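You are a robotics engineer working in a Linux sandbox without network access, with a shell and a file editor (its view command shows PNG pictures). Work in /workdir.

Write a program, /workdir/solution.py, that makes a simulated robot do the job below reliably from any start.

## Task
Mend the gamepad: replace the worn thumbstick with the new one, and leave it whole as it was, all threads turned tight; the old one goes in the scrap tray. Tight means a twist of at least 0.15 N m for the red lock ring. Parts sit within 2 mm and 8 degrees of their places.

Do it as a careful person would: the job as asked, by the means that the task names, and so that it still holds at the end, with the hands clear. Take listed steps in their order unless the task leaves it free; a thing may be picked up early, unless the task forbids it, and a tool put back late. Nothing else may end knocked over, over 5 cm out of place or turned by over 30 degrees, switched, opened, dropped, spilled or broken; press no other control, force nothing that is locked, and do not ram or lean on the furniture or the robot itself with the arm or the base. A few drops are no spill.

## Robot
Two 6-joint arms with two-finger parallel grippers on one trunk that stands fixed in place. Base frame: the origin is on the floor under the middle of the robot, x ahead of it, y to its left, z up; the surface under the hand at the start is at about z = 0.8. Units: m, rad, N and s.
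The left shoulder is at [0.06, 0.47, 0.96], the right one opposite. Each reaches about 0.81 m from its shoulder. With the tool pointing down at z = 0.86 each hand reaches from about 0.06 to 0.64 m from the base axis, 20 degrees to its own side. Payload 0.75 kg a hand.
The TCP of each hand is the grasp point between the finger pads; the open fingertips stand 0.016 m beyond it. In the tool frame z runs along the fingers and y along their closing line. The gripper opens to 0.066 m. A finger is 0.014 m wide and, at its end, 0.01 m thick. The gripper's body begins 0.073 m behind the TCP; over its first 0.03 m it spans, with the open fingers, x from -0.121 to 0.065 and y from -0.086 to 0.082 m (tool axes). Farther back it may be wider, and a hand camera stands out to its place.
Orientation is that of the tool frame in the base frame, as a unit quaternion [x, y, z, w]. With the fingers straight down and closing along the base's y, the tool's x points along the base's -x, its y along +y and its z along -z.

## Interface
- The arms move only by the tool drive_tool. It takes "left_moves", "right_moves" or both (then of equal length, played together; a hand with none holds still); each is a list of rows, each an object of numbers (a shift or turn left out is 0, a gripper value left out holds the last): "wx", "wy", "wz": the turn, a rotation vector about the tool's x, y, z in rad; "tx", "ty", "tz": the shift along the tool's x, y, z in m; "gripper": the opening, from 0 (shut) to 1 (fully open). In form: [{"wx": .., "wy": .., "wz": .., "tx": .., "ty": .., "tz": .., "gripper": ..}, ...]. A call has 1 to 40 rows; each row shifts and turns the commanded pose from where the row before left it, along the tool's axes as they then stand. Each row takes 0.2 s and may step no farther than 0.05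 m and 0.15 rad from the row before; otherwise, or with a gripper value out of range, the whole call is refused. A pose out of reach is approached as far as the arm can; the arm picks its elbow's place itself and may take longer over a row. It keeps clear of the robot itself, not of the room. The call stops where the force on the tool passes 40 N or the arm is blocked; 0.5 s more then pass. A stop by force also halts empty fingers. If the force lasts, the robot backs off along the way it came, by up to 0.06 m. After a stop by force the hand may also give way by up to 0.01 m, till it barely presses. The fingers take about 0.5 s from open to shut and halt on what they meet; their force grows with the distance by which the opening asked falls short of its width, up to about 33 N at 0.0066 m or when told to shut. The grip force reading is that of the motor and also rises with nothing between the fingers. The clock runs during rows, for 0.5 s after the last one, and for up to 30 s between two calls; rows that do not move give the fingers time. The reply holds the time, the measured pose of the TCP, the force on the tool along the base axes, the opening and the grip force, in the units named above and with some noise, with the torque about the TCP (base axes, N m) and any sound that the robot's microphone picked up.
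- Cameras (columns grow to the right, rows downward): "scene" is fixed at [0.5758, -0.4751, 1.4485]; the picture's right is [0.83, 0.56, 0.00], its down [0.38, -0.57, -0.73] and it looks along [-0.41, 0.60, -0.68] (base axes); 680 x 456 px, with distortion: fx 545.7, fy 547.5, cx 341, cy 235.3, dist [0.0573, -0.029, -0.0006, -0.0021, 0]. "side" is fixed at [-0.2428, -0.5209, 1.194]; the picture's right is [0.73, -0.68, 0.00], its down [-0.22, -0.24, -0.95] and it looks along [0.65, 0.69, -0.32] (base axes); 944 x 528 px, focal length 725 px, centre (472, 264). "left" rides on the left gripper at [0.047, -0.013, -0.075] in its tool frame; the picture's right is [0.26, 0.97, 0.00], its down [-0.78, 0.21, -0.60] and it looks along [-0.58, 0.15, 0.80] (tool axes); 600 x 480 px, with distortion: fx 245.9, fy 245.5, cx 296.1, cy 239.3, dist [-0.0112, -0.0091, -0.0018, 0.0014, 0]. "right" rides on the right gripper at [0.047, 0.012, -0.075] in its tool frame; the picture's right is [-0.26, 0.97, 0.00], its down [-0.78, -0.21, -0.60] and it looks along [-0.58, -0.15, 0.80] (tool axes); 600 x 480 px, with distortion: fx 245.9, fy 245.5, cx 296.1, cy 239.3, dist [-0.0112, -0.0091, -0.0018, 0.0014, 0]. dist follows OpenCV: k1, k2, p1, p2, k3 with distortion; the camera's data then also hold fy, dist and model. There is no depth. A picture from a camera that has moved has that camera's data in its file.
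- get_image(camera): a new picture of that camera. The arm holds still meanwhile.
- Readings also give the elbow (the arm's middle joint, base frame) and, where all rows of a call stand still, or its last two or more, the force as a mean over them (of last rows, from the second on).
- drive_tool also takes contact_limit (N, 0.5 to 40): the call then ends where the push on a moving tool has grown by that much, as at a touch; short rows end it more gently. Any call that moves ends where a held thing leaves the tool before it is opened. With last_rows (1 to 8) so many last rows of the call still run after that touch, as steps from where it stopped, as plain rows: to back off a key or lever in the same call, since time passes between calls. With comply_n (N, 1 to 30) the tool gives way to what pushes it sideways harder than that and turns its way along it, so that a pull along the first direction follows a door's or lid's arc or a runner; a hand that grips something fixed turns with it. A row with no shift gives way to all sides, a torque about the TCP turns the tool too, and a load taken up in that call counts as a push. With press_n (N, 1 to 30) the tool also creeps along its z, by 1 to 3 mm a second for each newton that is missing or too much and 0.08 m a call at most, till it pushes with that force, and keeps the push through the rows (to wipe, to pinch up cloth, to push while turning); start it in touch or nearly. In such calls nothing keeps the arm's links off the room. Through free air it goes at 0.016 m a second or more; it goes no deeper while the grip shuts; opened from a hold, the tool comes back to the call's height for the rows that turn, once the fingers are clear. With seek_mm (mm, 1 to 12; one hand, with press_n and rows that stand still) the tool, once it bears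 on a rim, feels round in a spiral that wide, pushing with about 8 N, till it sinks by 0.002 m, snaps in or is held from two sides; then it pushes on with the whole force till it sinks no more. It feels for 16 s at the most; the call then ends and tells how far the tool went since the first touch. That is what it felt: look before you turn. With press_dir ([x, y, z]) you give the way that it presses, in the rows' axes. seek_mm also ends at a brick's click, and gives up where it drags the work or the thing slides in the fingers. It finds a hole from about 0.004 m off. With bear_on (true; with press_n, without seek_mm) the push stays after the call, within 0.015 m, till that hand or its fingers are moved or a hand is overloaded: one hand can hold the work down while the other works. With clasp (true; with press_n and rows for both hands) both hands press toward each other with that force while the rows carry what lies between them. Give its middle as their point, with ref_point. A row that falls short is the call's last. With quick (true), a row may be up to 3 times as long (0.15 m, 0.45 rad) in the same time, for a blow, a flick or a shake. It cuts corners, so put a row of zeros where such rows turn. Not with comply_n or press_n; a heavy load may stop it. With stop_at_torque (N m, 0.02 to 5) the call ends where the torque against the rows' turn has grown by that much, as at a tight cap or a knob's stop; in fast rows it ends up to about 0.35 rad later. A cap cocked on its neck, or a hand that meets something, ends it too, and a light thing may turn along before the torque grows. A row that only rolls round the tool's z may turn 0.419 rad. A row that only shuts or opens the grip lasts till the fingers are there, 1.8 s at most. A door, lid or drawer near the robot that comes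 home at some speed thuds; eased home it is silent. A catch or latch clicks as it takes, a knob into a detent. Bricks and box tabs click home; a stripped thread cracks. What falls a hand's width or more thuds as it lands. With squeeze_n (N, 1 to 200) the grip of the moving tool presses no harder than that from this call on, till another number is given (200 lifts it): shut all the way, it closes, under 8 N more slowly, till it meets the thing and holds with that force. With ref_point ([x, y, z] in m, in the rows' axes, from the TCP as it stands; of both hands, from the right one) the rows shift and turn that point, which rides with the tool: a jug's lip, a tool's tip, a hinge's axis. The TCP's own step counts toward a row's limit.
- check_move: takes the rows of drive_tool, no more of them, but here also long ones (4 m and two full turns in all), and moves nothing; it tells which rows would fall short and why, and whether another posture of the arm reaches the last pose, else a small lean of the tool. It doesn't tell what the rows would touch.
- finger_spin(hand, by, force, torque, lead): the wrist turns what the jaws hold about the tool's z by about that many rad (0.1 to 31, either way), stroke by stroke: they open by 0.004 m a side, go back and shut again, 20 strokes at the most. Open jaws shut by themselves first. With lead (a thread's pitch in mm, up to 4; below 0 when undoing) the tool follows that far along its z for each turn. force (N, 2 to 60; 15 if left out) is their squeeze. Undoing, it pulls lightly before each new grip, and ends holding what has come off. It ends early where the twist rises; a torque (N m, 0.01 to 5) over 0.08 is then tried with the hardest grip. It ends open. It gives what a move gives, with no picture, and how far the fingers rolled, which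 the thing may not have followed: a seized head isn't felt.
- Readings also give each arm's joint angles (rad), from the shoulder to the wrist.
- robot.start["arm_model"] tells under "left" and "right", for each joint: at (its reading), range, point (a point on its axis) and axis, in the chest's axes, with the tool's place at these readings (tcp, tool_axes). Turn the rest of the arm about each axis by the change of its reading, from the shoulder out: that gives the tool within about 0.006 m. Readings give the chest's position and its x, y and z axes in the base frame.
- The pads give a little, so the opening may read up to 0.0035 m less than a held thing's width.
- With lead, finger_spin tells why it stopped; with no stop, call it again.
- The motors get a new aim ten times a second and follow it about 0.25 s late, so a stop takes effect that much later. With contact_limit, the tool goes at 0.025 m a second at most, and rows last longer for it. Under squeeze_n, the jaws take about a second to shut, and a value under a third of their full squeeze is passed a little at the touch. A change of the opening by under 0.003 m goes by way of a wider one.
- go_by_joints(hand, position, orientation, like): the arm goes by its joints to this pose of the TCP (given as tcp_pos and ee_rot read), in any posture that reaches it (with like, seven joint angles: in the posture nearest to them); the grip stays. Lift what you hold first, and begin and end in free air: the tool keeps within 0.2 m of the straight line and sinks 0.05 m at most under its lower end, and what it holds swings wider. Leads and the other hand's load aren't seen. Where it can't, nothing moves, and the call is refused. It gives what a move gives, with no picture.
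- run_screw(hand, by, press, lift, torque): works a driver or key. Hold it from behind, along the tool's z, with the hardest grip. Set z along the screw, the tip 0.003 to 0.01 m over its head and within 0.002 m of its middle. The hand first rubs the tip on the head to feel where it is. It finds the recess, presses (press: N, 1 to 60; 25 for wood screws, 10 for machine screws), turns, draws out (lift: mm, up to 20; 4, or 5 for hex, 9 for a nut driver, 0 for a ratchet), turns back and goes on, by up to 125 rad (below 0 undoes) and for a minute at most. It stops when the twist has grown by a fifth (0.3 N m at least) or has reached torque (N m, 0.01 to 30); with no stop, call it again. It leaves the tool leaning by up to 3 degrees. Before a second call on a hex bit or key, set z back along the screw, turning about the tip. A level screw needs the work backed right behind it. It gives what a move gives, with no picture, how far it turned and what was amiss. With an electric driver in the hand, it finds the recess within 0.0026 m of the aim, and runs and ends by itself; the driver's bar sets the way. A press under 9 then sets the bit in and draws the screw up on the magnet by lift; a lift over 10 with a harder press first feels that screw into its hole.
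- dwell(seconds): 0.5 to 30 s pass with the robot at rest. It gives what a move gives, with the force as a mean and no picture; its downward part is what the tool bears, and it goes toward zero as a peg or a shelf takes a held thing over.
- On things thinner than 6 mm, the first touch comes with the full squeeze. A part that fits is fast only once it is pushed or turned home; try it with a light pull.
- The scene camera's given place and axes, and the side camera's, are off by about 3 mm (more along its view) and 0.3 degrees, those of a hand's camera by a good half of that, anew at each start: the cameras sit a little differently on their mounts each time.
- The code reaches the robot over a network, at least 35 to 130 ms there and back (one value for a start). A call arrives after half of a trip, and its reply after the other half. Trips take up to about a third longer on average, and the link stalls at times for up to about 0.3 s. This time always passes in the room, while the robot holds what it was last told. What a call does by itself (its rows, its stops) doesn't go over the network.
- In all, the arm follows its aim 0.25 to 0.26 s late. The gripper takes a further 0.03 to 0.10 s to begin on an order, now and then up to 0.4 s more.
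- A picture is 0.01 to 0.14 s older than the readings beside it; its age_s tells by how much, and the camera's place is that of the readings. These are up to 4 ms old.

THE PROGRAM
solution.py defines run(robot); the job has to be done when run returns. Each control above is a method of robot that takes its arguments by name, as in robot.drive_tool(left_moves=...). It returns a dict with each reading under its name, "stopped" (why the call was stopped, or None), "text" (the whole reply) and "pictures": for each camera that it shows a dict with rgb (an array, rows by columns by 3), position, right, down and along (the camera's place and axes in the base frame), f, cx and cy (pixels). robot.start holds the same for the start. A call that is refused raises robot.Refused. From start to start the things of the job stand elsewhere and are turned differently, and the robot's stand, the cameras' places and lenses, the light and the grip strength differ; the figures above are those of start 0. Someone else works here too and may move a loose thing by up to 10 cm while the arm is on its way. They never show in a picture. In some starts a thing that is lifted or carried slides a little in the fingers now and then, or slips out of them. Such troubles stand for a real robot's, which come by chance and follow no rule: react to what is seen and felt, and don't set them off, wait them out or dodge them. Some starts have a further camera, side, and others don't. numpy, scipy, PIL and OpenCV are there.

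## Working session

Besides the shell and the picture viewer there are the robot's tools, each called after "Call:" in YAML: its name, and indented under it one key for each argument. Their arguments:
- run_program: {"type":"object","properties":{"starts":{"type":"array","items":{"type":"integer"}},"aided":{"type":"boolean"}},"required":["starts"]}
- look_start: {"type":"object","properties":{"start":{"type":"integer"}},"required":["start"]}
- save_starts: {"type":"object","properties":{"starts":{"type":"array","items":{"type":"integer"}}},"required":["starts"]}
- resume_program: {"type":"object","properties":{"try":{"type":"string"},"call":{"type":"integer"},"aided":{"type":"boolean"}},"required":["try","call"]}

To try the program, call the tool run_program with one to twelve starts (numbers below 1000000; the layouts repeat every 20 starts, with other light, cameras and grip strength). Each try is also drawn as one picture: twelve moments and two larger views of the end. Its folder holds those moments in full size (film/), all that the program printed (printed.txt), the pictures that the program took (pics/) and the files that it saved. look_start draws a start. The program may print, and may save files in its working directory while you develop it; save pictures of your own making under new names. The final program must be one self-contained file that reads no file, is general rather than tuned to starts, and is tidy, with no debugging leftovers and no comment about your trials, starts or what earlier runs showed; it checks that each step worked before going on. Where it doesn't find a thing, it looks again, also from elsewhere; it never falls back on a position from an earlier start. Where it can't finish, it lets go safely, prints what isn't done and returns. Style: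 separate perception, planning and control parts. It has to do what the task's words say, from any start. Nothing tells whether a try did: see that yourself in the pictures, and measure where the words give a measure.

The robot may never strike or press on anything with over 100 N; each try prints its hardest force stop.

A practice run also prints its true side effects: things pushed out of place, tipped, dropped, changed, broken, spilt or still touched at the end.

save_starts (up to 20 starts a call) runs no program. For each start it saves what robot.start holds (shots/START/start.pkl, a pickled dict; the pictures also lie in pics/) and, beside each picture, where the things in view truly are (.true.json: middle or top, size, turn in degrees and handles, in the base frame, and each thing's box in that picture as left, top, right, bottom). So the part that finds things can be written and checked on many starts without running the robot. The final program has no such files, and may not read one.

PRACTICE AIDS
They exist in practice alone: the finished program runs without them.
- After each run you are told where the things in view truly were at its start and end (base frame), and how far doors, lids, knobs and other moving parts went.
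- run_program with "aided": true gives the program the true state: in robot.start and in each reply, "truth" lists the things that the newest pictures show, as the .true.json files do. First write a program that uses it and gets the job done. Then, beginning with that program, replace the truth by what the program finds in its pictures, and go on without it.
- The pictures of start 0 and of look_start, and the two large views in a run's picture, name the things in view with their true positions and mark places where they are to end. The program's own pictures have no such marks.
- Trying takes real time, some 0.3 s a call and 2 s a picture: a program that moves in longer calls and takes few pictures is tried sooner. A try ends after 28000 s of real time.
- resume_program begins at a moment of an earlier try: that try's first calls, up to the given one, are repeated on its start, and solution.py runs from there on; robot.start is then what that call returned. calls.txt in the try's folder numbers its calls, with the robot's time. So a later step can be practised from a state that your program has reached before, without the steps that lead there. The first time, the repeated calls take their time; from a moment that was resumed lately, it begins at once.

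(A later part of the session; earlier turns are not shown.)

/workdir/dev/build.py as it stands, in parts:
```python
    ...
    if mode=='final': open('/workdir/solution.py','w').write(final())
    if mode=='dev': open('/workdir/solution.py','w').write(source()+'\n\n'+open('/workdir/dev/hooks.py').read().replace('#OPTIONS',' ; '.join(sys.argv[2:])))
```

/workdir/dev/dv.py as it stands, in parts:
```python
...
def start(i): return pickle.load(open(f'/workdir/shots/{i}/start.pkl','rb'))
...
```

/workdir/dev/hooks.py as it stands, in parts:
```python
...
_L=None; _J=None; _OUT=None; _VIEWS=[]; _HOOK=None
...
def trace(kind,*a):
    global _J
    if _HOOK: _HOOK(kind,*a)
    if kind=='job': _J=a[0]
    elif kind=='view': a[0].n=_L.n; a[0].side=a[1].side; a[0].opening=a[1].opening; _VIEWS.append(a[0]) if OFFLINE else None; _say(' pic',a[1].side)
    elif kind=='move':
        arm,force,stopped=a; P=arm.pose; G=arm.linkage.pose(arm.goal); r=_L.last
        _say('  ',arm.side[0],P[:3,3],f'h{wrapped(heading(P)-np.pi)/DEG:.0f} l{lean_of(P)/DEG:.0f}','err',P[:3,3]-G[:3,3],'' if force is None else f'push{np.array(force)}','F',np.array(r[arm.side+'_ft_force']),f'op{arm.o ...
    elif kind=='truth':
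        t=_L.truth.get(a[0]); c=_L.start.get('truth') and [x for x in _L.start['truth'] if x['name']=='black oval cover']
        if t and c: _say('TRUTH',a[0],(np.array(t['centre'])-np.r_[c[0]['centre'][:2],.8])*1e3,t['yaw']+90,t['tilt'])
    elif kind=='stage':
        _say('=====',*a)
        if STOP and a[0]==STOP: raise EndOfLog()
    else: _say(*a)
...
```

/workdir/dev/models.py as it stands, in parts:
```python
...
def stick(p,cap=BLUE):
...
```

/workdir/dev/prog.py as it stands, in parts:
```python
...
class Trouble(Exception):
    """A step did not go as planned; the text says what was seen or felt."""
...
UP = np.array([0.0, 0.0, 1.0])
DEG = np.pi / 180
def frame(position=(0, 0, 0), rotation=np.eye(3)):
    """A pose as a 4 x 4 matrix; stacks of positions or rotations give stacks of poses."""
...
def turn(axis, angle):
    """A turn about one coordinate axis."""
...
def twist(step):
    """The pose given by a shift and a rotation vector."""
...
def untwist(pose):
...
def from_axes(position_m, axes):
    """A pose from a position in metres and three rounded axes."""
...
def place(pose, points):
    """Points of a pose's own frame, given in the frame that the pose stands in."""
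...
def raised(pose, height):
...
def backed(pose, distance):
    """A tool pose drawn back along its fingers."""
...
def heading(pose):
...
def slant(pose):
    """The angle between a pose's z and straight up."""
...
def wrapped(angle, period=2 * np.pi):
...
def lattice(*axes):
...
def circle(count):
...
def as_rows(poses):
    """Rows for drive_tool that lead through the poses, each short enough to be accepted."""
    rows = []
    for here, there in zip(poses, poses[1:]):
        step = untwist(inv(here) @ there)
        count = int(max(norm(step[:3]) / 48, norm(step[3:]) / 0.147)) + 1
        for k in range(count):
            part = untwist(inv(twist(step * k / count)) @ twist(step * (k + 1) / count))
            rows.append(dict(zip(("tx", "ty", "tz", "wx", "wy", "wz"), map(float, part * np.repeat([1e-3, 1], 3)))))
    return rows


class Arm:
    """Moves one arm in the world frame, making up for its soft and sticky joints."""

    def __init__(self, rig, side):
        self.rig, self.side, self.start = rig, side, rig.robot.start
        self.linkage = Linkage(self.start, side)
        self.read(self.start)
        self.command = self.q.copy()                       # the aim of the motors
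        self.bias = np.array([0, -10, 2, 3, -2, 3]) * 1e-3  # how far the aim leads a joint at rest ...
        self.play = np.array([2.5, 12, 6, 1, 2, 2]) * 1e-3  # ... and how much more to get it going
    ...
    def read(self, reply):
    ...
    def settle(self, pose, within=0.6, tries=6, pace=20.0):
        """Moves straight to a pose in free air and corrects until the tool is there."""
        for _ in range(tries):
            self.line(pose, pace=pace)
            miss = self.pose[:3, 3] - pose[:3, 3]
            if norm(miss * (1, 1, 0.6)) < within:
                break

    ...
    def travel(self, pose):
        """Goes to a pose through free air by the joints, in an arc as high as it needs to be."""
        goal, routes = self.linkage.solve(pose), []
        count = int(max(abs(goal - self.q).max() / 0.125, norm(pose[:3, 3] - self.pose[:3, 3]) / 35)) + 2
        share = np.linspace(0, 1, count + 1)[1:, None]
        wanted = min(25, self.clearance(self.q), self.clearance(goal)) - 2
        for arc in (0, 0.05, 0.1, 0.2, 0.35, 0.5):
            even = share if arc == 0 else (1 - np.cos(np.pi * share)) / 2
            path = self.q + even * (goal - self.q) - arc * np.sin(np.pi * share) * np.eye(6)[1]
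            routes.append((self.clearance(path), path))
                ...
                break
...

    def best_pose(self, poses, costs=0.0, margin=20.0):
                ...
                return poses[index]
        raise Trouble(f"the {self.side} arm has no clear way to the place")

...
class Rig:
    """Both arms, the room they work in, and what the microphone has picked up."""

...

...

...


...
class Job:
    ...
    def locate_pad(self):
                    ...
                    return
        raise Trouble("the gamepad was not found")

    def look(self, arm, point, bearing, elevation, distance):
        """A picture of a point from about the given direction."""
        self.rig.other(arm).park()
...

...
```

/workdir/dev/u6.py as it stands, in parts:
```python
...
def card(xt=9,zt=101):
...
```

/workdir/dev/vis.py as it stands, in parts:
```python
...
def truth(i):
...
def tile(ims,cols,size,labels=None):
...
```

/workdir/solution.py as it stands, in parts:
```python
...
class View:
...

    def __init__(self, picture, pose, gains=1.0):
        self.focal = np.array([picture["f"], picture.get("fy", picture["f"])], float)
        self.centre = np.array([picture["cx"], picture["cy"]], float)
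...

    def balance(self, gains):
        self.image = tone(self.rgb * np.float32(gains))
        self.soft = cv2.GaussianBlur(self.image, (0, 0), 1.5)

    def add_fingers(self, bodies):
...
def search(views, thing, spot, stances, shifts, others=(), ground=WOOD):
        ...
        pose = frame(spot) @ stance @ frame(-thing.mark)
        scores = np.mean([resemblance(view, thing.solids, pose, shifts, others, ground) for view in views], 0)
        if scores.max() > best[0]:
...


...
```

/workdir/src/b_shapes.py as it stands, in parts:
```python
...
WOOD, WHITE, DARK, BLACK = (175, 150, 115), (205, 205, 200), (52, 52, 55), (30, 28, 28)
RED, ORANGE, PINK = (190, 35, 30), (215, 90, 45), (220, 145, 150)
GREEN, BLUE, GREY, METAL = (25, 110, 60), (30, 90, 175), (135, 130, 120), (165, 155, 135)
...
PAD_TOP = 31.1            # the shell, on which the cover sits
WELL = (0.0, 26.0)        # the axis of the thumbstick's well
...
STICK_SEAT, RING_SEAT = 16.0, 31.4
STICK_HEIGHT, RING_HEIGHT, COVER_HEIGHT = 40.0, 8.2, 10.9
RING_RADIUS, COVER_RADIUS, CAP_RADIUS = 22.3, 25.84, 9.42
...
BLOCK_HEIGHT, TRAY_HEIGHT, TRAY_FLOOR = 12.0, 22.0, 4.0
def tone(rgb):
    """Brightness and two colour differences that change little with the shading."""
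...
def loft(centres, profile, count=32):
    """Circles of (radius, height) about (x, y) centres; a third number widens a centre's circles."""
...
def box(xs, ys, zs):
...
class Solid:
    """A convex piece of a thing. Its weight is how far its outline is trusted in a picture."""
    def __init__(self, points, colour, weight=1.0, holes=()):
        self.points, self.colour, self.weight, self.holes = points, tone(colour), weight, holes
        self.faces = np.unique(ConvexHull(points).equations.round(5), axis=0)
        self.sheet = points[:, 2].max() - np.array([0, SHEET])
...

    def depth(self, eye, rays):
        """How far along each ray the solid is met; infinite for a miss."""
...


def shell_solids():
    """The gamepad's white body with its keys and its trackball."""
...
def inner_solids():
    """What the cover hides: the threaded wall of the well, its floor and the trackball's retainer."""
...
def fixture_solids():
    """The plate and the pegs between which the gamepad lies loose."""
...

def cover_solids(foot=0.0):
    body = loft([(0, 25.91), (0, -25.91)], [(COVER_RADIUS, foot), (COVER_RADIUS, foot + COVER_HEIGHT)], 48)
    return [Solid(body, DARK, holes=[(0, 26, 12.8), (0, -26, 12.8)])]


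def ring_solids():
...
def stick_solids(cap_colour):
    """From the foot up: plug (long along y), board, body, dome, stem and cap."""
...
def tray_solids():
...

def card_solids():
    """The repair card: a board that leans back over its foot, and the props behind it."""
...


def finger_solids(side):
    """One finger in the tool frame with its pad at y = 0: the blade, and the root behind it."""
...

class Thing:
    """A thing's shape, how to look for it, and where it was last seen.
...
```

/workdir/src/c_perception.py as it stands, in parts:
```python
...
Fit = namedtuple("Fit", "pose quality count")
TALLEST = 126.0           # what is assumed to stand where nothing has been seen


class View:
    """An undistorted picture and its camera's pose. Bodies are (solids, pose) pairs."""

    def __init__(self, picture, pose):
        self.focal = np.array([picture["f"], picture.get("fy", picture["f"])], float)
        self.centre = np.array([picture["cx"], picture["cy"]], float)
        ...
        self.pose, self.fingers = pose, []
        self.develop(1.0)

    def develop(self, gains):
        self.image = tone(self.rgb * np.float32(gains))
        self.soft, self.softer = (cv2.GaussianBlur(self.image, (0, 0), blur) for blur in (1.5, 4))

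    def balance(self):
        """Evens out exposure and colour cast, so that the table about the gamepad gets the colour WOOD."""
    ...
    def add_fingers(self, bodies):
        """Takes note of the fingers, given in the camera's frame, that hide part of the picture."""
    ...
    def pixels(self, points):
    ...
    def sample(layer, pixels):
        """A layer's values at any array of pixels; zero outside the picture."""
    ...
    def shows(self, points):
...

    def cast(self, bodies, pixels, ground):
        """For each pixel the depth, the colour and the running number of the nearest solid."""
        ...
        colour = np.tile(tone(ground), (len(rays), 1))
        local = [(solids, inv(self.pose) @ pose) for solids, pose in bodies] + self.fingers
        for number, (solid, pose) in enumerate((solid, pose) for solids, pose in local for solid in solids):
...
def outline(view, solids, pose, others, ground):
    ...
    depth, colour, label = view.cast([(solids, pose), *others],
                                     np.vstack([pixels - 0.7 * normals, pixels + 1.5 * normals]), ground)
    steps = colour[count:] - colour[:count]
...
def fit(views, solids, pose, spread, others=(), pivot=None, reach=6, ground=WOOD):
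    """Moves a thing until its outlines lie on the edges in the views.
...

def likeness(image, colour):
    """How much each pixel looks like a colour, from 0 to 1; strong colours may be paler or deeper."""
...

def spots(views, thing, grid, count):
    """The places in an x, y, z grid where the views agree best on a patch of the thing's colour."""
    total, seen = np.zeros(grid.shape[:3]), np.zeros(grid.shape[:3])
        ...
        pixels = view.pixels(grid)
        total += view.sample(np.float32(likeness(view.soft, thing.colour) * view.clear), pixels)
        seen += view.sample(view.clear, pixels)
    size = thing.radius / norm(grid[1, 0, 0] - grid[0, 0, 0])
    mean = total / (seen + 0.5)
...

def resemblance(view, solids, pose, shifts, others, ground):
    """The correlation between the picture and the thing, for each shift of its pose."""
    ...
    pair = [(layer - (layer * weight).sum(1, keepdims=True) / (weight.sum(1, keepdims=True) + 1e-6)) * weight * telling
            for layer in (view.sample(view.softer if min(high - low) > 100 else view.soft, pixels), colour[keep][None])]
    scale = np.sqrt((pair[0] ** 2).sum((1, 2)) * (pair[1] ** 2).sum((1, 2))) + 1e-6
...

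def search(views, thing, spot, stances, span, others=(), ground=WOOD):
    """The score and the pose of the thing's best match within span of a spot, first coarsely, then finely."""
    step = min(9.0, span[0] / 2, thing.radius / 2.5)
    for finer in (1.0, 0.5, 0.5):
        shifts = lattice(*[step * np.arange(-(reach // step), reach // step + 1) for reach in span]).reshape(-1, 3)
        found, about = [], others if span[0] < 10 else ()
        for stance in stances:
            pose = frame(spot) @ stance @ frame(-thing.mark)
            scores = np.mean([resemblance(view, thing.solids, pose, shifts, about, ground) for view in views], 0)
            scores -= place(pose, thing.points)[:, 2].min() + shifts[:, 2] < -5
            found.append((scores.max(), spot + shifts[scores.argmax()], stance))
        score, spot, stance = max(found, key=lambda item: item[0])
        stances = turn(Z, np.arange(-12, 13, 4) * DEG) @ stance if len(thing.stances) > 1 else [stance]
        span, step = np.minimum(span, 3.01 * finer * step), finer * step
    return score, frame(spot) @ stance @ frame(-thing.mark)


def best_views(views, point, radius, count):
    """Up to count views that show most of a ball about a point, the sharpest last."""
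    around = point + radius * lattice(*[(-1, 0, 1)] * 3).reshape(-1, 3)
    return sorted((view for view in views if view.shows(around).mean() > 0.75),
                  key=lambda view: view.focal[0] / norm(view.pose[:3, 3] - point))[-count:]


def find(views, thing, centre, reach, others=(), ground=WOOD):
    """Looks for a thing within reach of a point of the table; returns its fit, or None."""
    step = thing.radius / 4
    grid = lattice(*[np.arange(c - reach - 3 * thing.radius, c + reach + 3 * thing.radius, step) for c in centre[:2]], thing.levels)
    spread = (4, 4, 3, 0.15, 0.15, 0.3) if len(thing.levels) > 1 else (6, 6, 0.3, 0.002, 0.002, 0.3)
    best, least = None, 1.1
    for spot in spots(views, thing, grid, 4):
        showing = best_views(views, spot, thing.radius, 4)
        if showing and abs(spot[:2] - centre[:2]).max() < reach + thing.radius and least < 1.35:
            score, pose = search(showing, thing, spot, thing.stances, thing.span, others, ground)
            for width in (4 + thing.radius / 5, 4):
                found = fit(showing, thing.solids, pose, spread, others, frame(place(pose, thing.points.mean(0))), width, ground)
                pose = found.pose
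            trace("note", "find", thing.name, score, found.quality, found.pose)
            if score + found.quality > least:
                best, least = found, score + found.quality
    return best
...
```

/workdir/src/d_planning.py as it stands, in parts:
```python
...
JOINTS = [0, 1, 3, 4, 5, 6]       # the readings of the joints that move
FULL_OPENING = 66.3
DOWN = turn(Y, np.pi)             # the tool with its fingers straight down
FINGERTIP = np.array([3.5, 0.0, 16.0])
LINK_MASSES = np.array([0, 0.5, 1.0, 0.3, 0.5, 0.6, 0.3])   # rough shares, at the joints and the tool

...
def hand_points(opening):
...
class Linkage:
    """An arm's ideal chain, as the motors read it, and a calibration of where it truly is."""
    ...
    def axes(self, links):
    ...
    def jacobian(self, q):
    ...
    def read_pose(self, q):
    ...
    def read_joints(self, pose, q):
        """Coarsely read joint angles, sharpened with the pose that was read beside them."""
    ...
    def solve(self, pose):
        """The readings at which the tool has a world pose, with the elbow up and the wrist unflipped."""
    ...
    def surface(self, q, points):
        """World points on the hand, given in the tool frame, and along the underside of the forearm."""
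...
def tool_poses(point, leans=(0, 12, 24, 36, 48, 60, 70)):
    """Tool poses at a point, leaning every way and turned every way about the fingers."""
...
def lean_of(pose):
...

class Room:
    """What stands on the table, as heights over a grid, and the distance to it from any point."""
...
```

```bash
cd /workdir; python - <<'E'
s=open('src/c_perception.py').read()
s=s.replace('''shifts, about, ground) for view''','''shifts, others, ground) for view''').replace('''        found, about = [], others if span[0] < 10 else ()
''','''        found = []
''')
s=s.replace('''    def cast(self, bodies, pixels, ground):''','''    def cast(self, bodies, pixels, ground, fingers=()):''').replace("for solids, pose in bodies] + self.fingers","for solids, pose in bodies] + list(fingers)")
s=s.replace("pixels + 1.5 * normals]), ground)","pixels + 1.5 * normals]), ground, view.fingers)")
open('src/c_perception.py','w').write(s)
E
python dev/build.py lib; cd dev; python u7.py
```

```text
(0.64 0.74) 15 [-1.6  0.1  0.5] yaw -1 -1.0 tilt 0 0 q 0.74 582 3.0
(0.67 0.67) 15 [ 0.8  1.7 -0.4] yaw 0 0.0 tilt 0 0 q 0.67 297 1.3
(0.72 0.88) 15 [-0.   0.4 -1.2] yaw 57 146.0 tilt 1 0 q 0.88 161 8.5
(0.62 0.60) (0.56 0.25) 16 [1.5 0.1 0.8] yaw 1 1.0 tilt 0 0 q 0.6 410 3.1
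(0.62 0.72) 16 [-1.8  2.5 -0.8] yaw 1 1.0 tilt 0 0 q 0.72 394 1.2
(0.38 0.25) (0.39 0.22) (0.56 0.73) (0.44 0.26) 16 [0.1 1.9 1. ] yaw -154 67.0 tilt 89 90 q 0.73 213 22.0
(0.68 0.76) 2 [-0.3 -0.7  0.3] yaw -2 -2.0 tilt 1 0 q 0.76 642 3.2
(0.66 0.63) 2 [-2.6  1.1 -0.4] yaw 0 0.0 tilt 0 0 q 0.63 299 1.2
(0.55 0.72) (0.38 0.25) (0.47 0.29) (0.47 0.23) 2 [ 0.8 -0.1 -0.4] yaw -18 214.0 tilt 88 90 q 0.72 229 24.7
(0.74 0.74) 9 [-3.  -0.7 -0.1] yaw 5 4.0 tilt 0 0 q 0.74 647 2.8
(0.64 0.59) 9 [ 2.4 -0.9 -0.5] yaw 0 0.0 tilt 0 0 q 0.59 297 1.2
(0.74 0.87) 9 [-0.2 -0.4 -1.2] yaw 54 144.0 tilt 1 0 q 0.87 140 8.6
(0.72 0.67) 1 [-2.4  0.1  0.5] yaw 6 6.0 tilt 0 0 q 0.67 580 2.4
(0.65 0.72) 1 [ 1.2  2.  -0.4] yaw 0 0.0 tilt 0 0 q 0.72 307 1.0
(0.67 0.77) 1 [ 0.1 -0.1 -1.3] yaw 55 -35.0 tilt 1 0 q 0.77 218 7.0
(0.73 0.74) 17 [-2.1  0.7  0.1] yaw -3 -3.0 tilt 0 0 q 0.74 641 3.2
(0.64 0.71) 17 [ 1.9 -0.7 -0.6] yaw 0 0.0 tilt 0 0 q 0.71 318 1.3
(0.72 0.92) 17 [-0.   0.1 -1.3] yaw 48 137.0 tilt 1 0 q 0.92 153 8.1
(0.67 0.75) 19 [ 0.6 -0.4  0. ] yaw -3 -3.0 tilt 1 0 q 0.75 622 2.7
(0.66 0.70) 19 [ 1.8  1.3 -0.9] yaw 0 0.0 tilt 0 0 q 0.7 326 1.1
(0.70 0.69) 19 [ 0.2 -0.3  1.1] yaw 101 -77.0 tilt 54 56 q 0.69 286 8.7
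(0.73 0.74) 8 [-2.8  0.3 -0.1] yaw 0 0.0 tilt 0 0 q 0.74 662 2.3
(0.68 0.59) 8 [ 2.2  0.8 -0.7] yaw 0 0.0 tilt 0 0 q 0.59 321 1.2
(0.75 0.92) 8 [ 0.1 -0.3 -1.8] yaw 10 10.0 tilt 0 0 q 0.92 156 8.8
```

```bash
cd /workdir/dev; python - <<'E'
from dv import *
T=truth(0)
for n,t in T.items(): print(n,{k:v for k,v in t.items() if k not in('name','box')})
S=start(0); print(S['arm_model']['left']['range']); print(S.keys())
E
grep -h -i "stopp" ../runs/0{0,1,2}*/printed.txt | cut -c1-200 | sort | uniq -c | sort -rn | head -20; cat ctl1.py | head -120
```

```text
new thumbstick {'centre': [0.384, 0.216, 0.82], 'size': [0.021, 0.021, 0.04], 'yaw': 3.0, 'tilt': 0, 'foot_top_z': [0.8, 0.84]}
red lock ring {'centre': [0.363, 0.121, 0.835], 'size': [0.045, 0.045, 0.008], 'yaw': -90.0, 'tilt': 0, 'foot_top_z': [0.831, 0.84]}
black oval cover {'centre': [0.363, 0.095, 0.837], 'size': [0.104, 0.052, 0.011], 'yaw': -90.0, 'tilt': 0, 'foot_top_z': [0.831, 0.843]}
worn thumbstick {'centre': [0.363, 0.121, 0.836], 'size': [0.021, 0.021, 0.04], 'yaw': -90.0, 'tilt': 0, 'foot_top_z': [0.816, 0.856]}
pad scrap {'top': [0.332, -0.153, 0.804], 'size': [0.074, 0.069], 'yaw': -90.0}
spare part block {'centre': [0.325, -0.057, 0.806], 'size': [0.05, 0.05, 0.012], 'yaw': -90.0, 'tilt': 0, 'foot_top_z': [0.8, 0.812]}
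scrap tray {'centre': [0.332, -0.153, 0.811], 'size': [0.08, 0.075, 0.022], 'yaw': -90.0, 'tilt': 0, 'foot_top_z': [0.8, 0.822]}
white gamepad {'centre': [0.367, 0.095, 0.826], 'size': [0.166, 0.108, 0.042], 'yaw': -90.0, 'tilt': 0, 'foot_top_z': [0.805, 0.847]}
repair card {'centre': [0.444, -0.117, 0.85], 'size': [0.18, 0.098, 0.101], 'yaw': -97.0, 'tilt': 0, 'foot_top_z': [0.8, 0.901]}
white trackball {'centre': [0.47, 0.285, 0.818], 'size': [0.028, 0.028, 0.028], 'yaw': -114.0, 'tilt': 0, 'foot_top_z': [0.804, 0.832]}
blue parts tray {'centre': [0.47, 0.285, 0.808], 'size': [0.054, 0.054, 0.016], 'yaw': -114.0, 'tilt': 0, 'foot_top_z': [0.8, 0.816]}
kitchen scale tare button {'centre': [0.564, 0.335, 0.819], 'handles': [[0.564, 0.335, 0.821]], 'moves': 'slides', 'axis': [0.0, 0.0, -1.0], 'now': -0.0, 'shut_open': [0.0, 0.002]}
grey resin ball cup {'centre': [0.67, 0.22, 0.806], 'size': [0.042, 0.041, 0.012], 'yaw': -90.0, 'tilt': 0, 'foot_top_z': [0.8, 0.812]}
steel parts dish {'centre': [0.6, -0.13, 0.821], 'size': [0.15, 0.146, 0.042], 'yaw': -90.0, 'tilt': 0, 'foot_top_z': [0.8, 0.842]}
kitchen scale {'centre': [0.65, 0.39, 0.809], 'size': [0.17, 0.22, 0.018], 'yaw': -90.0, 'tilt': 0, 'foot_top_z': [0.8, 0.818]}
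cell tester key {'centre': [0.688, 0.092, 0.818], 'handles': [[0.688, 0.092, 0.819]], 'moves': 'slides', 'axis': [0.0, 0.0, -1.0], 'now': -0.0, 'shut_open': [0.0, 0.002]}
[[-3.05433, 3.05433], [-1.81514, 1.22173], [0.0, 0.0], [0.03491, 3.10669], [-3.05433, 3.05433], [-1.8326, 2.19911], [-3.05433, 3.05433]]
dict_keys(['stopped', 'text', 't', 'left_tcp_pos', 'left_ee_rot', 'left_ft_force', 'left_torque', 'left_opening', 'left_finger_force', 'left_joint angles', 'left_elbow', 'right_tcp_pos', 'right_ee_rot', 'right_ft_force', 'right_torque', 'right_opening', 'right_finger_force', 'right_joint angles', 'right_elbow', 'chest position', 'chest axes', 'pictures', 'arm_model'])
      1 taken dict_keys(['stopped', 'text', 'taken', 'truth', 'pictures'])
      1 stopped: the grip shut on nothing
      1 stopped in row 6 (left hand): the force on the tool changed by as much as was asked; the commanded pose now lies on the row's line, as far along as the tool got
      1 dict_keys(['stopped', 'text', 't', 'left_tcp_pos', 'left_ee_rot', 'left_ft_force', 'left_torque', 'left_opening', 'left_finger_force', 'left_joint angles', 'left_elbow', 'right_tcp_pos', 'right_ee_rot
      1 37 l go [122.9  50.2  21.5] ('err', [-2.1, 0.2, 9.5], [0.2, 0.3, -0.3]) lag [  0  21  10  -1 -29   0] F [-2.2  0.7 -0.4] [-0.09 -0.13 -0.02] op 51.3 18.7 stopped in row 6 (left hand): the force on the
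      1 335 l roll [ 0.9 26.2 51.8]  lag [ -5  29   0  27 -17   0] F [-1.9  1.2  0.1] [ 0.   -0.21 -0.12] op 42.6 19.6 stopped in row 6 (left hand): the torque grew by the amount asked; the commanded pose is 
      1 136 l up45 [-1.6 25.5 95.2] ('err', [-1.1, 1.2, -13.1], [0.1, 0.0, -0.2]) lag [0 0 0 0 0 0] F [-2.   0.9 -1. ] [ 0.03 -0.12 -0.04] op 0.0 3.5 stopped in row 3 (left hand): the held thing left the tool
import numpy as np, pickle, time
from vis import *
from kin import *
from ctl0 import rd,mk,rows
from fingermodel import *
from padmodel import *
from scipy.optimize import least_squares
PADC=pad(P1); PADN=pad(P1,False)
class Arm:
    def __init__(s,rig,h,start):
        s.rig=rig; s.h=h; s.K=Kin(start,h); s.cmd=rd(start,h); s.q=s.K.at.copy(); s.qc=s.K.ik(s.cmd,s.q)
        s.x=np.zeros(12); s.obs=[]; s.local=np.eye(4)
        s.M,q,_=fit(View(start['pictures'][h]),inv(mount(h)),fingers(F0,start[h+'_opening']*1e3),reaches=(12,8,4,2,2),sig=[2]*3+[.003]*3)
        s.lag=np.array([[-1.5,-18,-4,-1,-4,-4],[3,5,7,6,0,2]])*1e-3
        s.update(start)
    def update(s,r):
        s.read=rd(r,s.h); s.q=s.K.ik(s.read,np.array(r[s.h+'_joint angles'])[IDX]); s.op=r[s.h+'_opening']*1e3; s.F=np.array(r[s.h+'_ft_force']); s.Tq=np.array(r[s.h+'_torque']); s.gf=r[s.h+'_finger_force']
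    def model(s,q,x=None):
        x=s.x if x is None else x
        return frame(x[9:12])@s.K.fk(q+x[:6]*1e-3)@frame(x[6:9])
    @property
    def pose(s): return s.model(s.q)
    def aim(s,T,q=None):
        return s.K.ik(frame(-s.x[9:12])@T@frame(-s.x[6:9]),(s.q if q is None else q)+s.x[:6]*1e-3)-s.x[:6]*1e-3
    def calib(s):
        def res(x):
            out=[]
            for q,T in s.obs:
                F=s.model(q,x); out.append(np.r_[F[:3,3]-T[:3,3],vec(F[:3,:3]@T[:3,:3].T)*200]/.4)
            return np.r_[np.ravel(out),x/np.array([30]*3+[60]*3+[2]*6)]
        r=least_squares(res,s.x); s.x=r.x; return np.abs(r.fun[:-12].reshape(-1,6)*.4).max(0)
    def drive(s,rws,tag='',**kw):
        r=s.rig.call('drive_tool',**{s.h+'_moves':rws},**kw); return r
    def go(s,T,g=None,step=30,rs=.14,still=0,tag='go',free=True,**kw):
        A=s.pose; d=T[:3,3]-A[:3,3]; w=vec(T[:3,:3]@A[:3,:3].T)
        n=int(max(1,np.ceil(np.linalg.norm(d)/step),np.ceil(np.linalg.norm(w)/rs)))
        Q=[s.q]
        for k in range(1,n+1): Q.append(s.aim(frame(A[:3,3]+d*k/n,rotv(w*k/n)@A[:3,:3]),Q[-1]))
        return s.path(Q,g,still,tag,free,T,**kw)
    def path(s,Q,g=None,still=0,tag='go',free=True,T=None,**kw):
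        Q=np.array(Q); lag=np.clip(s.qc-s.q,s.lag[0]*.7+s.lag[1]*.3,s.lag[0]*.3+s.lag[1]*.7); ref=Q[0].copy(); way=np.zeros(6); rws=[]; C=s.cmd; Cs=[C]; q0=s.q
        for q in Q[1:]:
            m=np.abs(q-ref)>1.2e-3; way[m]=np.sign(q-ref)[m]; ref[m]=q[m]
            lag=np.where(way>0,s.lag[1],np.where(way<0,s.lag[0],lag)); qc=q+lag; N=s.K.fk(qc)
            new=rows(C,N,step=49,rs=.149,g=g); rws+=new; Cs+=[N]*len(new); C=N
        r=s.drive(rws+[{'tx':0.}]*still,**kw); s.cmd=C; s.qc=qc
        if r['stopped']:
            s.cmd=s.read; s.qc=s.q.copy(); s.lost=True
        elif free:
            m=(way!=0)&(np.abs(Q[-1]-q0)>4e-3); e=s.qc-s.q-lag
            big=m&((np.abs(e)>30e-3)|getattr(s,'lost',False)); s.lost=False
            s.qc=s.qc-e*big; s.cmd=s.K.fk(s.qc)
            for j in np.flatnonzero(m&~big): s.lag[int(way[j]>0),j]+=.25*e[j]
        if tag: s.show(tag,T)
        return r
    def roll(s,a,dz=0,rs=.3,g=None,tag='roll',**kw):
        """turn by a about the vertical (only the last joint), rising dz"""
        n=int(np.ceil(abs(a)/rs)); row={'wz':float(-a/n),'tz':float(-dz/n/1e3)}
        if g is not None: row['gripper']=g
        r=s.drive([row]*n,**kw)
        if r['stopped']:
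            s.qc[5]=s.q[5]; s.cmd=s.K.fk(s.qc)
        else:
            s.cmd=s.cmd@frame([0,0,-dz],rz(-a)); s.qc=s.K.ik(s.cmd,s.q)
        if tag: s.show(tag)
        return r
    def settle(s,T,tol=.8,n=6,**kw):
        for i in range(n):
            s.go(T,tag='',**kw)
            if np.linalg.norm(s.pose[:3,3]-T[:3,3])<tol: break
        s.show(f'settle{i}',T)
    def grip(s,g,**kw):
        s.drive([{'gripper':float(g)}]+[{'tx':0.}]*2,**kw); s.show('grip')
    def show(s,tag,T=None):
        B=s.pose; r=s.rig.r
        print(s.rig.n,s.h[0],tag,(B[:3,3]-s.rig.W[:3,3]).round(1),'' if T is None else ('err',(B[:3,3]-T[:3,3]).round(1).tolist(),np.degrees(vec(B[:3,:3]@T[:3,:3].T)).round(1).tolist()),'lag',np.round((s.qc-s.q)*1e3).astype(int),'F',s.F,s.Tq,'op',round(s.op,1),s.gf,r['stopped'] or '',{k:v for k,v in r.items() if not k.startswith(('left','right','chest','t','pictures','stopped'))} or '')
    def pic(s,tag=''):
        r=s.rig.call('get_image',camera=s.h); v=View(r['pictures'][s.h]); v.q=s.K.ik(v.T@inv(mount(s.h)),s.q); v.C=s.model(v.q)@inv(s.M); v.op=s.op; v.M=s.M; v.hand=s.h; v.tag=tag; v.n=s.rig.n
        s.rig.views.append(v); return v
    def padview(s,S=PADC,tag='pad',use=True):
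        v=s.pic(tag); oth=[(s.M,fingers(F0,s.op))]; W=s.rig.W
        T=inv(v.C)@W
        if len(s.obs)<2: T,sc=coarse(v,T,S,oth)
        T,q,E=fit(v,T,S,oth); Tt=W@inv(T)@s.M; F=s.model(v.q); v.Cp=W@inv(T)
        print('  padview',round(q,2),(Tt[:3,3]-F[:3,3]).round(1),np.degrees(vec(Tt[:3,:3]@F[:3,:3].T)).round(1),end=' ')
        if q>.35 and use: s.obs.append((v.q,Tt)); print('res',s.calib().round(1),end='')
        print(); return v
class Rig:
    def __init__(s,robot):
        s.robot=robot; s.r=robot.start; s.n=0; s.views=[]; s.texts=[]
        s.truth={t['name']:t for t in robot.start['truth']}
        c=np.array(s.truth['black oval cover']['centre'])*1e3; s.W=frame([c[0],c[1],800])
        s.arms={h:Arm(s,h,robot.start) for h in ('left','right')}
    def call(s,name,**kw):
        r=getattr(s.robot,name)(**kw); s.n+=1; s.texts.append((s.n,name,r['text']))
        for t in r.get('truth') or []: s.truth[t['name']]=t
        if 'left_tcp_pos' in r:
            s.r=r
            for a in s.arms.values(): a.update(r)
        return r
    def tell(s,*names):
        for n in names:
            t=s.truth[n]; print('   ',n,(np.array(t['centre'])*1e3-s.W[:3,3]).round(1),t['yaw'],t['tilt'],t['foot_top_z'])
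    def __getstate__(s):
        d=dict(s.__dict__); d['robot']=None; d['views']=[]; d['r']={k:v for k,v in s.r.items() if k!='pictures'}; return d
    def check(s,name):
        pickle.dump(s,open(name+'.pkl','wb')); print('CHECK',name,'call',s.n); s.dump()
    def dump(s):
        out=[]
        for v in s.views:
            w=View.__new__(View); w.__dict__=dict(v.__dict__); w.img=None; out.append(w)
        pickle.dump(out,open('views.pkl','wb')); open('texts.txt','w').write('\n\n'.join(f'## {n} {k}\n{t}' for n,k,t in s.texts))
def resume(robot,f):
    s=pickle.load(open(f,'rb')); s.robot=robot; return s
def views(run):
    V=pickle.load(open(f'/workdir/runs/{run}/views.pkl','rb'))
    for v in V: v.img=tone(v.rgb)
    return V
def lookat(arm,p,dist,azim,elev,up=0):
    """tool pose with the camera at dist from p"""
```

```bash
cd /workdir; grep -h -o -i "stopped[ :].*" runs/0*/printed.txt runs/0*/texts.txt 2>/dev/null | cut -c1-400 | sed 's/row [0-9]*/row N/' | sort | uniq -c | sort -rn | head; grep -l "held thing left" runs/*/printed.txt runs/*/texts.txt; f=$(grep -l "held thing left" runs/*/printed.txt | head -1); grep -B6 -A6 "held thing left" $f | cut -c1-260;  f=$(grep -l "torque grew" runs/*/printed.txt | head -1); grep -B4 -A6 "torque grew" $f | cut -c1-260
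```

```text
      2 stopped: the grip shut on nothing
      2 stopped in row N (left hand): the force on the tool changed by as much as was asked; the commanded pose now lies on the row's line, as far along as the tool got
      1 stopped in row N (left hand): the torque grew by the amount asked; the commanded pose is now the measured one {'stops so far': '1, the hardest at 40 N'}
      1 stopped in row N (left hand): the torque grew by the amount asked; the commanded pose is now the measured one
      1 stopped in row N (left hand): the held thing left the tool; the commanded pose is now the measured one 
      1 stopped in row N (left hand): the held thing left the tool; the commanded pose is now the measured one
      1 stopped in row N (left hand): the force on the tool changed by as much as was asked; the commanded pose now lies on the row's line, as far along as the tool got 
runs/011_start0/printed.txt
runs/011_start0/texts.txt
    white gamepad [ 3.  2. 32.] -89.0 5 [0.804, 0.861]
132 l up16 [-1.2 25.6 75.1] ('err', [-0.7, 1.3, -4.1], [0.9, 0.6, 0.2]) lag [  0 -27  -7   8  -9  -3] F [ 1.5  0.2 -6.5] [-0.15 -0.03  0.04] op 17.9 18.7  
133 l up22 [-0.5 24.6 83.4] ('err', [0.0, 0.3, -1.8], [0.3, 0.2, -0.4]) lag [  1 -20 -10   8  -1   3] F [ 6.6 -6.5 -4.9] [0.15 0.15 0.02] op 17.9 18.5  
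    worn thumbstick [-1. 27. 57.] -90.0 1 [0.837, 0.877]
    white gamepad [ 4.  1. 44.] -89.0 5 [0.814, 0.873]
135 l up30 [-1.1 25.4 92.3] ('err', [-0.6, 1.0, -0.9], [0.2, 0.1, -0.3]) lag [  1 -15 -16   6   1   7] F [ 1.3 -0.6 -5.6] [-0.16 -0.08  0.03] op 12.5 0.1  
136 l up45 [-1.6 25.5 95.2] ('err', [-1.1, 1.2, -13.1], [0.1, 0.0, -0.2]) lag [0 0 0 0 0 0] F [-2.   0.9 -1. ] [ 0.03 -0.12 -0.04] op 0.0 3.5 stopped in row 3 (left hand): the held thing left the tool; the commanded pose is now the measured one 
    worn thumbstick [-1. 37. 47.] -89.0 5 [0.826, 0.868]
    white gamepad [ 4. 12. 34.] -88.0 6 [0.804, 0.864]
CHECK pulled call 137
138 l go [-20.3 -44.9 139.9] ('err', [-0.3, -1.7, -0.1], [-0.4, -0.1, -0.2]) lag [  2  10 -13   6   2   2] F [-6.2  7.7 -1.6] [-0.04 -0.11 -0.01] op 0.0 3.5  
139 r go [-103.8 -395.   220.2] ('err', [-0.8, 0.0, 0.2], [0.6, 0.0, 0.1]) lag [ 7 11 -9 -9  5  9] F [-3.3 -2.9 -2.9] [ 0.12 -0.04  0.01] op 66.1 0.1  
143 l go [ 13.9 -14.5  99.2] ('err', [2.2, -0.1, -0.8], [-0.2, 0.2, 0.2]) lag [ 3  5  7  1 -6 -1] F [0.4 0.3 2.1] [ 0.16  0.08 -0.02] op 0.0 3.6  
331 l go [ 1.7 25.4 54.1] ('err', [0.9, -0.1, 3.6], [-0.2, -0.3, -0.0]) lag [ -9  31   3  29 -11   0] F [ 0.7 -1.2  3.1] [ 0.15  0.07 -0.04] op 56.9 0.1  {'stops so far': '1, the hardest at 40 N'}
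332 l grip [ 0.5 25.9 52.6]  lag [ -9  29   1  25 -11   5] F [0.2 0.3 6.7] [0.2  0.09 0.  ] op 42.6 18.9  {'stops so far': '1, the hardest at 40 N'}
333 l roll [ 0.7 26.1 52.5]  lag [ -8  29   1  24 -17  -1] F [-4.2  6.   2.6] [-0.17 -0.1   0.09] op 42.6 19.4  {'stops so far': '1, the hardest at 40 N'}
334 l roll [ 1.  26.3 51.9]  lag [ -7  29  -1  27 -17   0] F [-5.3  6.3  4.1] [-0.01 -0.2   0.05] op 42.6 19.7  {'stops so far': '1, the hardest at 40 N'}
335 l roll [ 0.9 26.2 51.8]  lag [ -5  29   0  27 -17   0] F [-1.9  1.2  0.1] [ 0.   -0.21 -0.12] op 42.6 19.6 stopped in row 6 (left hand): the torque grew by the amount asked; the commanded pose is now the measured one {'stops so far': '1, the hardest at 40 
t: 418.7
left_tcp_pos: [0.3632, 0.1244, 0.8549]
left_ee_rot: [0.644, 0.764, -0.036, -0.008]
left_ft_force: [-1.9, 1.2, 0.1]
left_torque: [0.0, -0.21, -0.12]
left_opening: 0.0426
```

```bash
cd /workdir; python - <<'E'
s=open('src/b_shapes.py').read()
s=s.replace('''        self.points, self.colour, self.weight, self.holes = points, tone(colour), weight, holes
''','''        self.points, self.rgb, self.colour, self.weight, self.holes = points, colour, tone(colour), weight, holes
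''')
s=s.replace('''    def depth(self, eye, rays):''','''    def shifted(self, offset):
        holes = [(x + offset[0], y + offset[1], radius) for x, y, radius in self.holes]
        return Solid(self.points + offset, self.rgb, self.weight, holes)

    def depth(self, eye, rays):''')
s=s.replace('''def cover_solids(foot=0.0):
    body = loft([(0, 25.91), (0, -25.91)], [(COVER_RADIUS, foot), (COVER_RADIUS, foot + COVER_HEIGHT)], 48)''','''def cover_solids():
    body = loft([(0, 25.91), (0, -25.91)], [(COVER_RADIUS, 0), (COVER_RADIUS, COVER_HEIGHT)], 48)''')
s=s.replace('''def card_solids():''','''def block_solids():
    return [Solid(box((-25, 25), (-25, 25), (0, BLOCK_HEIGHT)), PINK)]


def card_solids():''')
s=s[:s.index('class Thing:')]+'''# A thing is spotted by a patch of a colour and a radius about its point mark, which may lie at any of
# the levels. Stances are the ways in which it may be turned; span is how far off a spot may be.
Cue = namedtuple("Cue", "mark colour radius levels stances span")


class Thing:
    """A thing's shape, how to look for it, where it was last seen and where it sits in the gamepad."""

    def __init__(self, name, solids, cue, seat=None):
        self.name, self.solids, self.cue = name, solids, cue
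        self.points = np.vstack([solid.points for solid in solids])
        self.middle = (self.points.min(0) + self.points.max(0)) / 2
        self.seat = None if seat is None else frame(seat)
        self.pose, self.lost = np.eye(4), True

    @property
    def body(self):
        return self.solids, self.pose

    def seated_solids(self):
        return [solid.shifted(self.seat[:3, 3]) for solid in self.solids]


def make_stick(name, cap_colour, mark, colour):
    tipped = [turn(Z, way) @ turn(Y, tilt * DEG) for tilt in (25, 50, 70, 90) for way in circle(18)]
    cue = Cue(mark * UP, colour, 10, np.arange(9.0, 64, 6), [*turn(Z, circle(24)[:6]), *tipped], (8, 8, 8))
    return Thing(name, stick_solids(cap_colour), cue, (*WELL, STICK_SEAT))


def make_parts():
    """The cover, the lock ring, the worn stick and the new one."""
    cover = Cue(COVER_HEIGHT * UP, DARK, 26, [11, 15, 42], turn(Z, circle(24)[:12]), (32, 32, 0))
    ring = Cue(RING_HEIGHT * UP, RED, 22, [8, 12, 20, 40], [np.eye(4)], (12, 12, 4))
    return (Thing("cover", cover_solids(), cover, PAD_TOP * UP), Thing("lock ring", ring_solids(), ring, (*WELL, RING_SEAT)),
            make_stick("worn thumbstick", GREY, 24, BLACK), make_stick("new thumbstick", BLUE, 37, BLUE))


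def make_furniture(cover):
    """The closed gamepad on its plate, the scrap tray, the spare part's block and the repair card."""
    whole = shell_solids() + cover.seated_solids() + fixture_solids()[:1]
    return (Thing("gamepad", whole, Cue(0 * UP, WHITE, 60, [0], turn(Z, circle(18)), (200, 330, 0))),
            Thing("scrap tray", tray_solids(), Cue(12 * UP, ORANGE, 38, [12], turn(Z, circle(24)[:12]), (16, 16, 0))),
            Thing("block", block_solids(), Cue(12 * UP, PINK, 25, [12], turn(Z, circle(24)[:6]), (16, 16, 0))),
            Thing("repair card", card_solids(), Cue(np.array([-15, 0, 50]), WHITE, 50, [50], turn(Z, circle(24)), (56, 56, 0))))
'''
open('src/b_shapes.py','w').write(s)

s=open('src/c_perception.py').read()
s=s.replace('''TALLEST = 126.0           # what is assumed to stand where nothing has been seen
''','''CLEAR_FIT = 0.45          # the share of an outline that must be found for a fit to count
''')
s=s.replace("        self.soft, self.softer = (cv2.GaussianBlur(self.image, (0, 0), blur) for blur in (1.5, 4))\n","        self.soft = cv2.GaussianBlur(self.image, (0, 0), 1.5)\n")
s=s.replace("view.softer if min(high - low) > 100 else view.soft","view.soft")
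s=s.replace('''    def __init__(self, picture, pose):
        self.focal''','''    def __init__(self, picture, pose, gains=1.0):
        self.focal''').replace("        self.develop(1.0)\n","        self.develop(gains)\n").replace('''        self.image = tone(self.rgb * np.float32(gains))
''','''        self.gains, self.image = gains, tone(self.rgb * np.float32(gains))
''')
i=s.index('def likeness(')
s=s[:i]+'''def settle_fit(views, solids, pose, spread, others=(), pivot=None, reach=8, ground=WOOD):
    """A rough fit followed by a close one."""
    rough = fit(views, solids, pose, spread, others, pivot, reach, ground)
    return fit(views, solids, rough.pose, spread, others, pivot, 3, ground)


'''+s[i:]
i=s.index('def spots(')
j=s.index('def resemblance(')
s=s[:i]+s[i:j].replace('def spots(views, thing, grid, count)','def spots(views, cue, grid, count)').replace("of the thing's colour","of a cue's colour").replace('thing.colour','cue.colour').replace('thing.radius','cue.radius')+s[j:]
s=s[:s.index('def search(')]+'''def search(views, thing, spot, stances, span, others=(), ground=WOOD):
    """The score and the pose of the thing's best match within span of a spot, first coarsely, then finely."""
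    step, origin = min(9.0, span[0] / 2, thing.cue.radius / 2.5), frame(-thing.cue.mark)
    for finer in (1.0, 0.5, 0.5):
        shifts = lattice(*[step * np.arange(-(reach // step), reach // step + 1) for reach in span]).reshape(-1, 3)
        found = []
        for stance in stances:
            pose = frame(spot) @ stance @ origin
            scores = np.mean([resemblance(view, thing.solids, pose, shifts, others, ground) for view in views], 0)
            scores -= place(pose, thing.points)[:, 2].min() + shifts[:, 2] < min(0, spot[2]) - 5
            found.append((scores.max(), spot + shifts[scores.argmax()], stance))
        score, spot, stance = max(found, key=lambda item: item[0])
        stances = turn(Z, np.arange(-12, 13, 4) * DEG) @ stance if len(thing.cue.stances) > 1 else [stance]
        span, step = np.minimum(span, 3.01 * finer * step), finer * step
    return score, frame(spot) @ stance @ origin


def best_views(views, point, radius, count):
    """Up to count views that show most of a ball about a point, the sharpest last."""
    around = point + radius * lattice(*[(-1, 0, 1)] * 3).reshape(-1, 3)
    return sorted((view for view in views if view.shows(around).mean() > 0.75),
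                  key=lambda view: view.focal[0] / norm(view.pose[:3, 3] - point))[-count:]


def find(views, thing, centre, reach, others=(), ground=WOOD):
    """Looks for a thing within reach of a point of the table; returns its pose, or None."""
    cue = thing.cue
    wide = reach + 3 * cue.radius
    grid = lattice(*[np.arange(c - wide, c + wide, cue.radius / 4) for c in centre[:2]], cue.levels)
    spread = (4, 4, 3, 0.15, 0.15, 0.3) if len(cue.levels) > 1 else (6, 6, 0.3, 0.002, 0.002, 0.3)
    best, least = None, 1.1
    for spot in spots(views, cue, grid, 4):
        showing = best_views(views, spot, cue.radius, 4)
        if showing and abs(spot[:2] - centre[:2]).max() < reach + cue.radius and least < 1.25:
            score, pose = search(showing, thing, spot, cue.stances, cue.span, others, ground)
            found = settle_fit(showing, thing.solids, pose, spread, others, frame(place(pose, thing.middle)), 4 + cue.radius / 5, ground)
            trace("note", "find", thing.name, score, found.quality, found.pose)
            if score + found.quality > least:
                best, least = found.pose, score + found.quality
    return best


def refit(view, thing, spread, pivot, others, ground=WOOD):
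    """Follows a thing that is still about where it was; it may have tipped about the pivot's y."""
    found = settle_fit([view], thing.solids, thing.pose, spread, others, pivot, ground=ground)
    if found.quality < CLEAR_FIT + 0.1:
        tipped = pivot @ turn(Y, spread[4] * np.arange(-4, 5)) @ inv(pivot) @ thing.pose
        pose = search([view], thing, place(thing.pose, thing.cue.mark), frame(rotation=tipped[:, :3, :3]), (9, 9, 6), others, ground)[1]
        found = max(found, settle_fit([view], thing.solids, pose, spread, others, pivot, ground=ground), key=lambda one: one.quality)
    trace("note", "  fit", thing.name, found.quality, found.count, found.pose, untwist(inv(thing.pose) @ found.pose) * np.repeat([1, 57.3], 3))
    return found.pose if found.quality > CLEAR_FIT and found.count > 25 else None


def bare_table(views, floor):
    """Which points of the table some view shows as bare wood."""
    bare = np.zeros(floor.shape[:2], bool)
    for view in views:
        wood = np.uint8((norm(view.soft[..., 1:] - tone(WOOD)[1:], axis=-1) < 13) & (view.soft[..., 0] > 110))
        bare |= view.sample(cv2.morphologyEx(wood, cv2.MORPH_OPEN, np.ones((5, 5), np.uint8)) * view.clear, view.pixels(floor)) > 0
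    return bare
'''
open('src/c_perception.py','w').write(s)

s=open('src/d_planning.py').read()
s=s.replace('''LINK_MASSES =''','''TIP_HEIGHT = 2.8                  # of the fingertips over the foot of the ring or the cover
LINK_MASSES =''')
s=s[:s.index('class Room:')]+'''Grips = namedtuple("Grips", "poses costs width")     # tool poses in a thing's own frame


def upright_grips(spins, width):
    return Grips(frame(TIP_HEIGHT * UP) @ turn(Z, np.array(spins)) @ DOWN @ frame(-FINGERTIP), np.zeros(len(spins)), width)


def stick_grips(by_cap):
    """Grips on two faces of a stick's body or on its cap, leaning about the closing line."""
    lean, spin = lattice(np.array([0, 15, -15, 30, -30, 45, -45, 55, -55]) * DEG, circle(4)).reshape(-1, 2).T
    level, beyond = (np.full(len(lean), 36.0), 8.0) if by_cap else (17 + 5 * abs(np.sin(lean)), 0.0)
    poses = frame(level[:, None] * UP) @ turn(Z, spin) @ turn(Y, lean) @ DOWN @ frame(beyond * UP - FINGERTIP)
    return Grips(poses, 0.5 * abs(lean), 19.5)


def tray_places(stick):
    """Poses of a stick just over the middle of the tray's floor, and their costs."""
    stances = tool_poses((0, 0, 0), (0, 20, 40, 55)) @ DOWN @ frame(-stick.middle)
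    lowest = place(stances, stick.points)[..., 2].min(-1)
    return frame((TRAY_FLOOR + 5 - lowest)[:, None] * UP) @ stances, 0.5 * slant(stances)


class Room:
    """What stands on the table, as heights over a grid, and the distance to it from any point."""

    STEP = 3.0
    LOW, HIGH = np.array([-270.0, -450.0, 0.0]), np.array([330.0, 420.0, 180.0])
    TALL, SHORT = 126.0, 42.0         # heights assumed for things whose shape is not known

    def __init__(self):
        self.axes = [np.arange(low, high, self.STEP) for low, high in zip(self.LOW, self.HIGH)]
        self.floor = lattice(*self.axes[:2], [0.0])[:, :, 0]
        self.unknown = np.full(self.floor.shape[:2], self.TALL)
        self.bare = np.zeros(self.unknown.shape, bool)
        self.furnish([])

    def cells(self, points):
        index = np.round((points - self.LOW) / self.STEP).astype(int)
        return tuple(np.clip(index[..., i], 0, len(axis) - 1) for i, axis in enumerate(self.axes))

    def heights(self, bodies):
        """The top of the bodies over each cell, found by looking down from far above."""
        tops, far = np.zeros(self.unknown.shape), 1e6
        for solids, pose in bodies:
            for solid in solids:
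                rows, columns = self.cells(place(pose, solid.points))[:2]
                patch = np.s_[rows.min():rows.max() + 1, columns.min():columns.max() + 1]
                rays = (self.floor[patch].reshape(-1, 3) / far - UP) @ pose[:3, :3]
                depth = solid.depth(place(inv(pose), far * UP), rays).reshape(tops[patch].shape)
                tops[patch] = np.maximum(tops[patch], far - depth)
        return tops

    def chart(self, bare, bodies, height):
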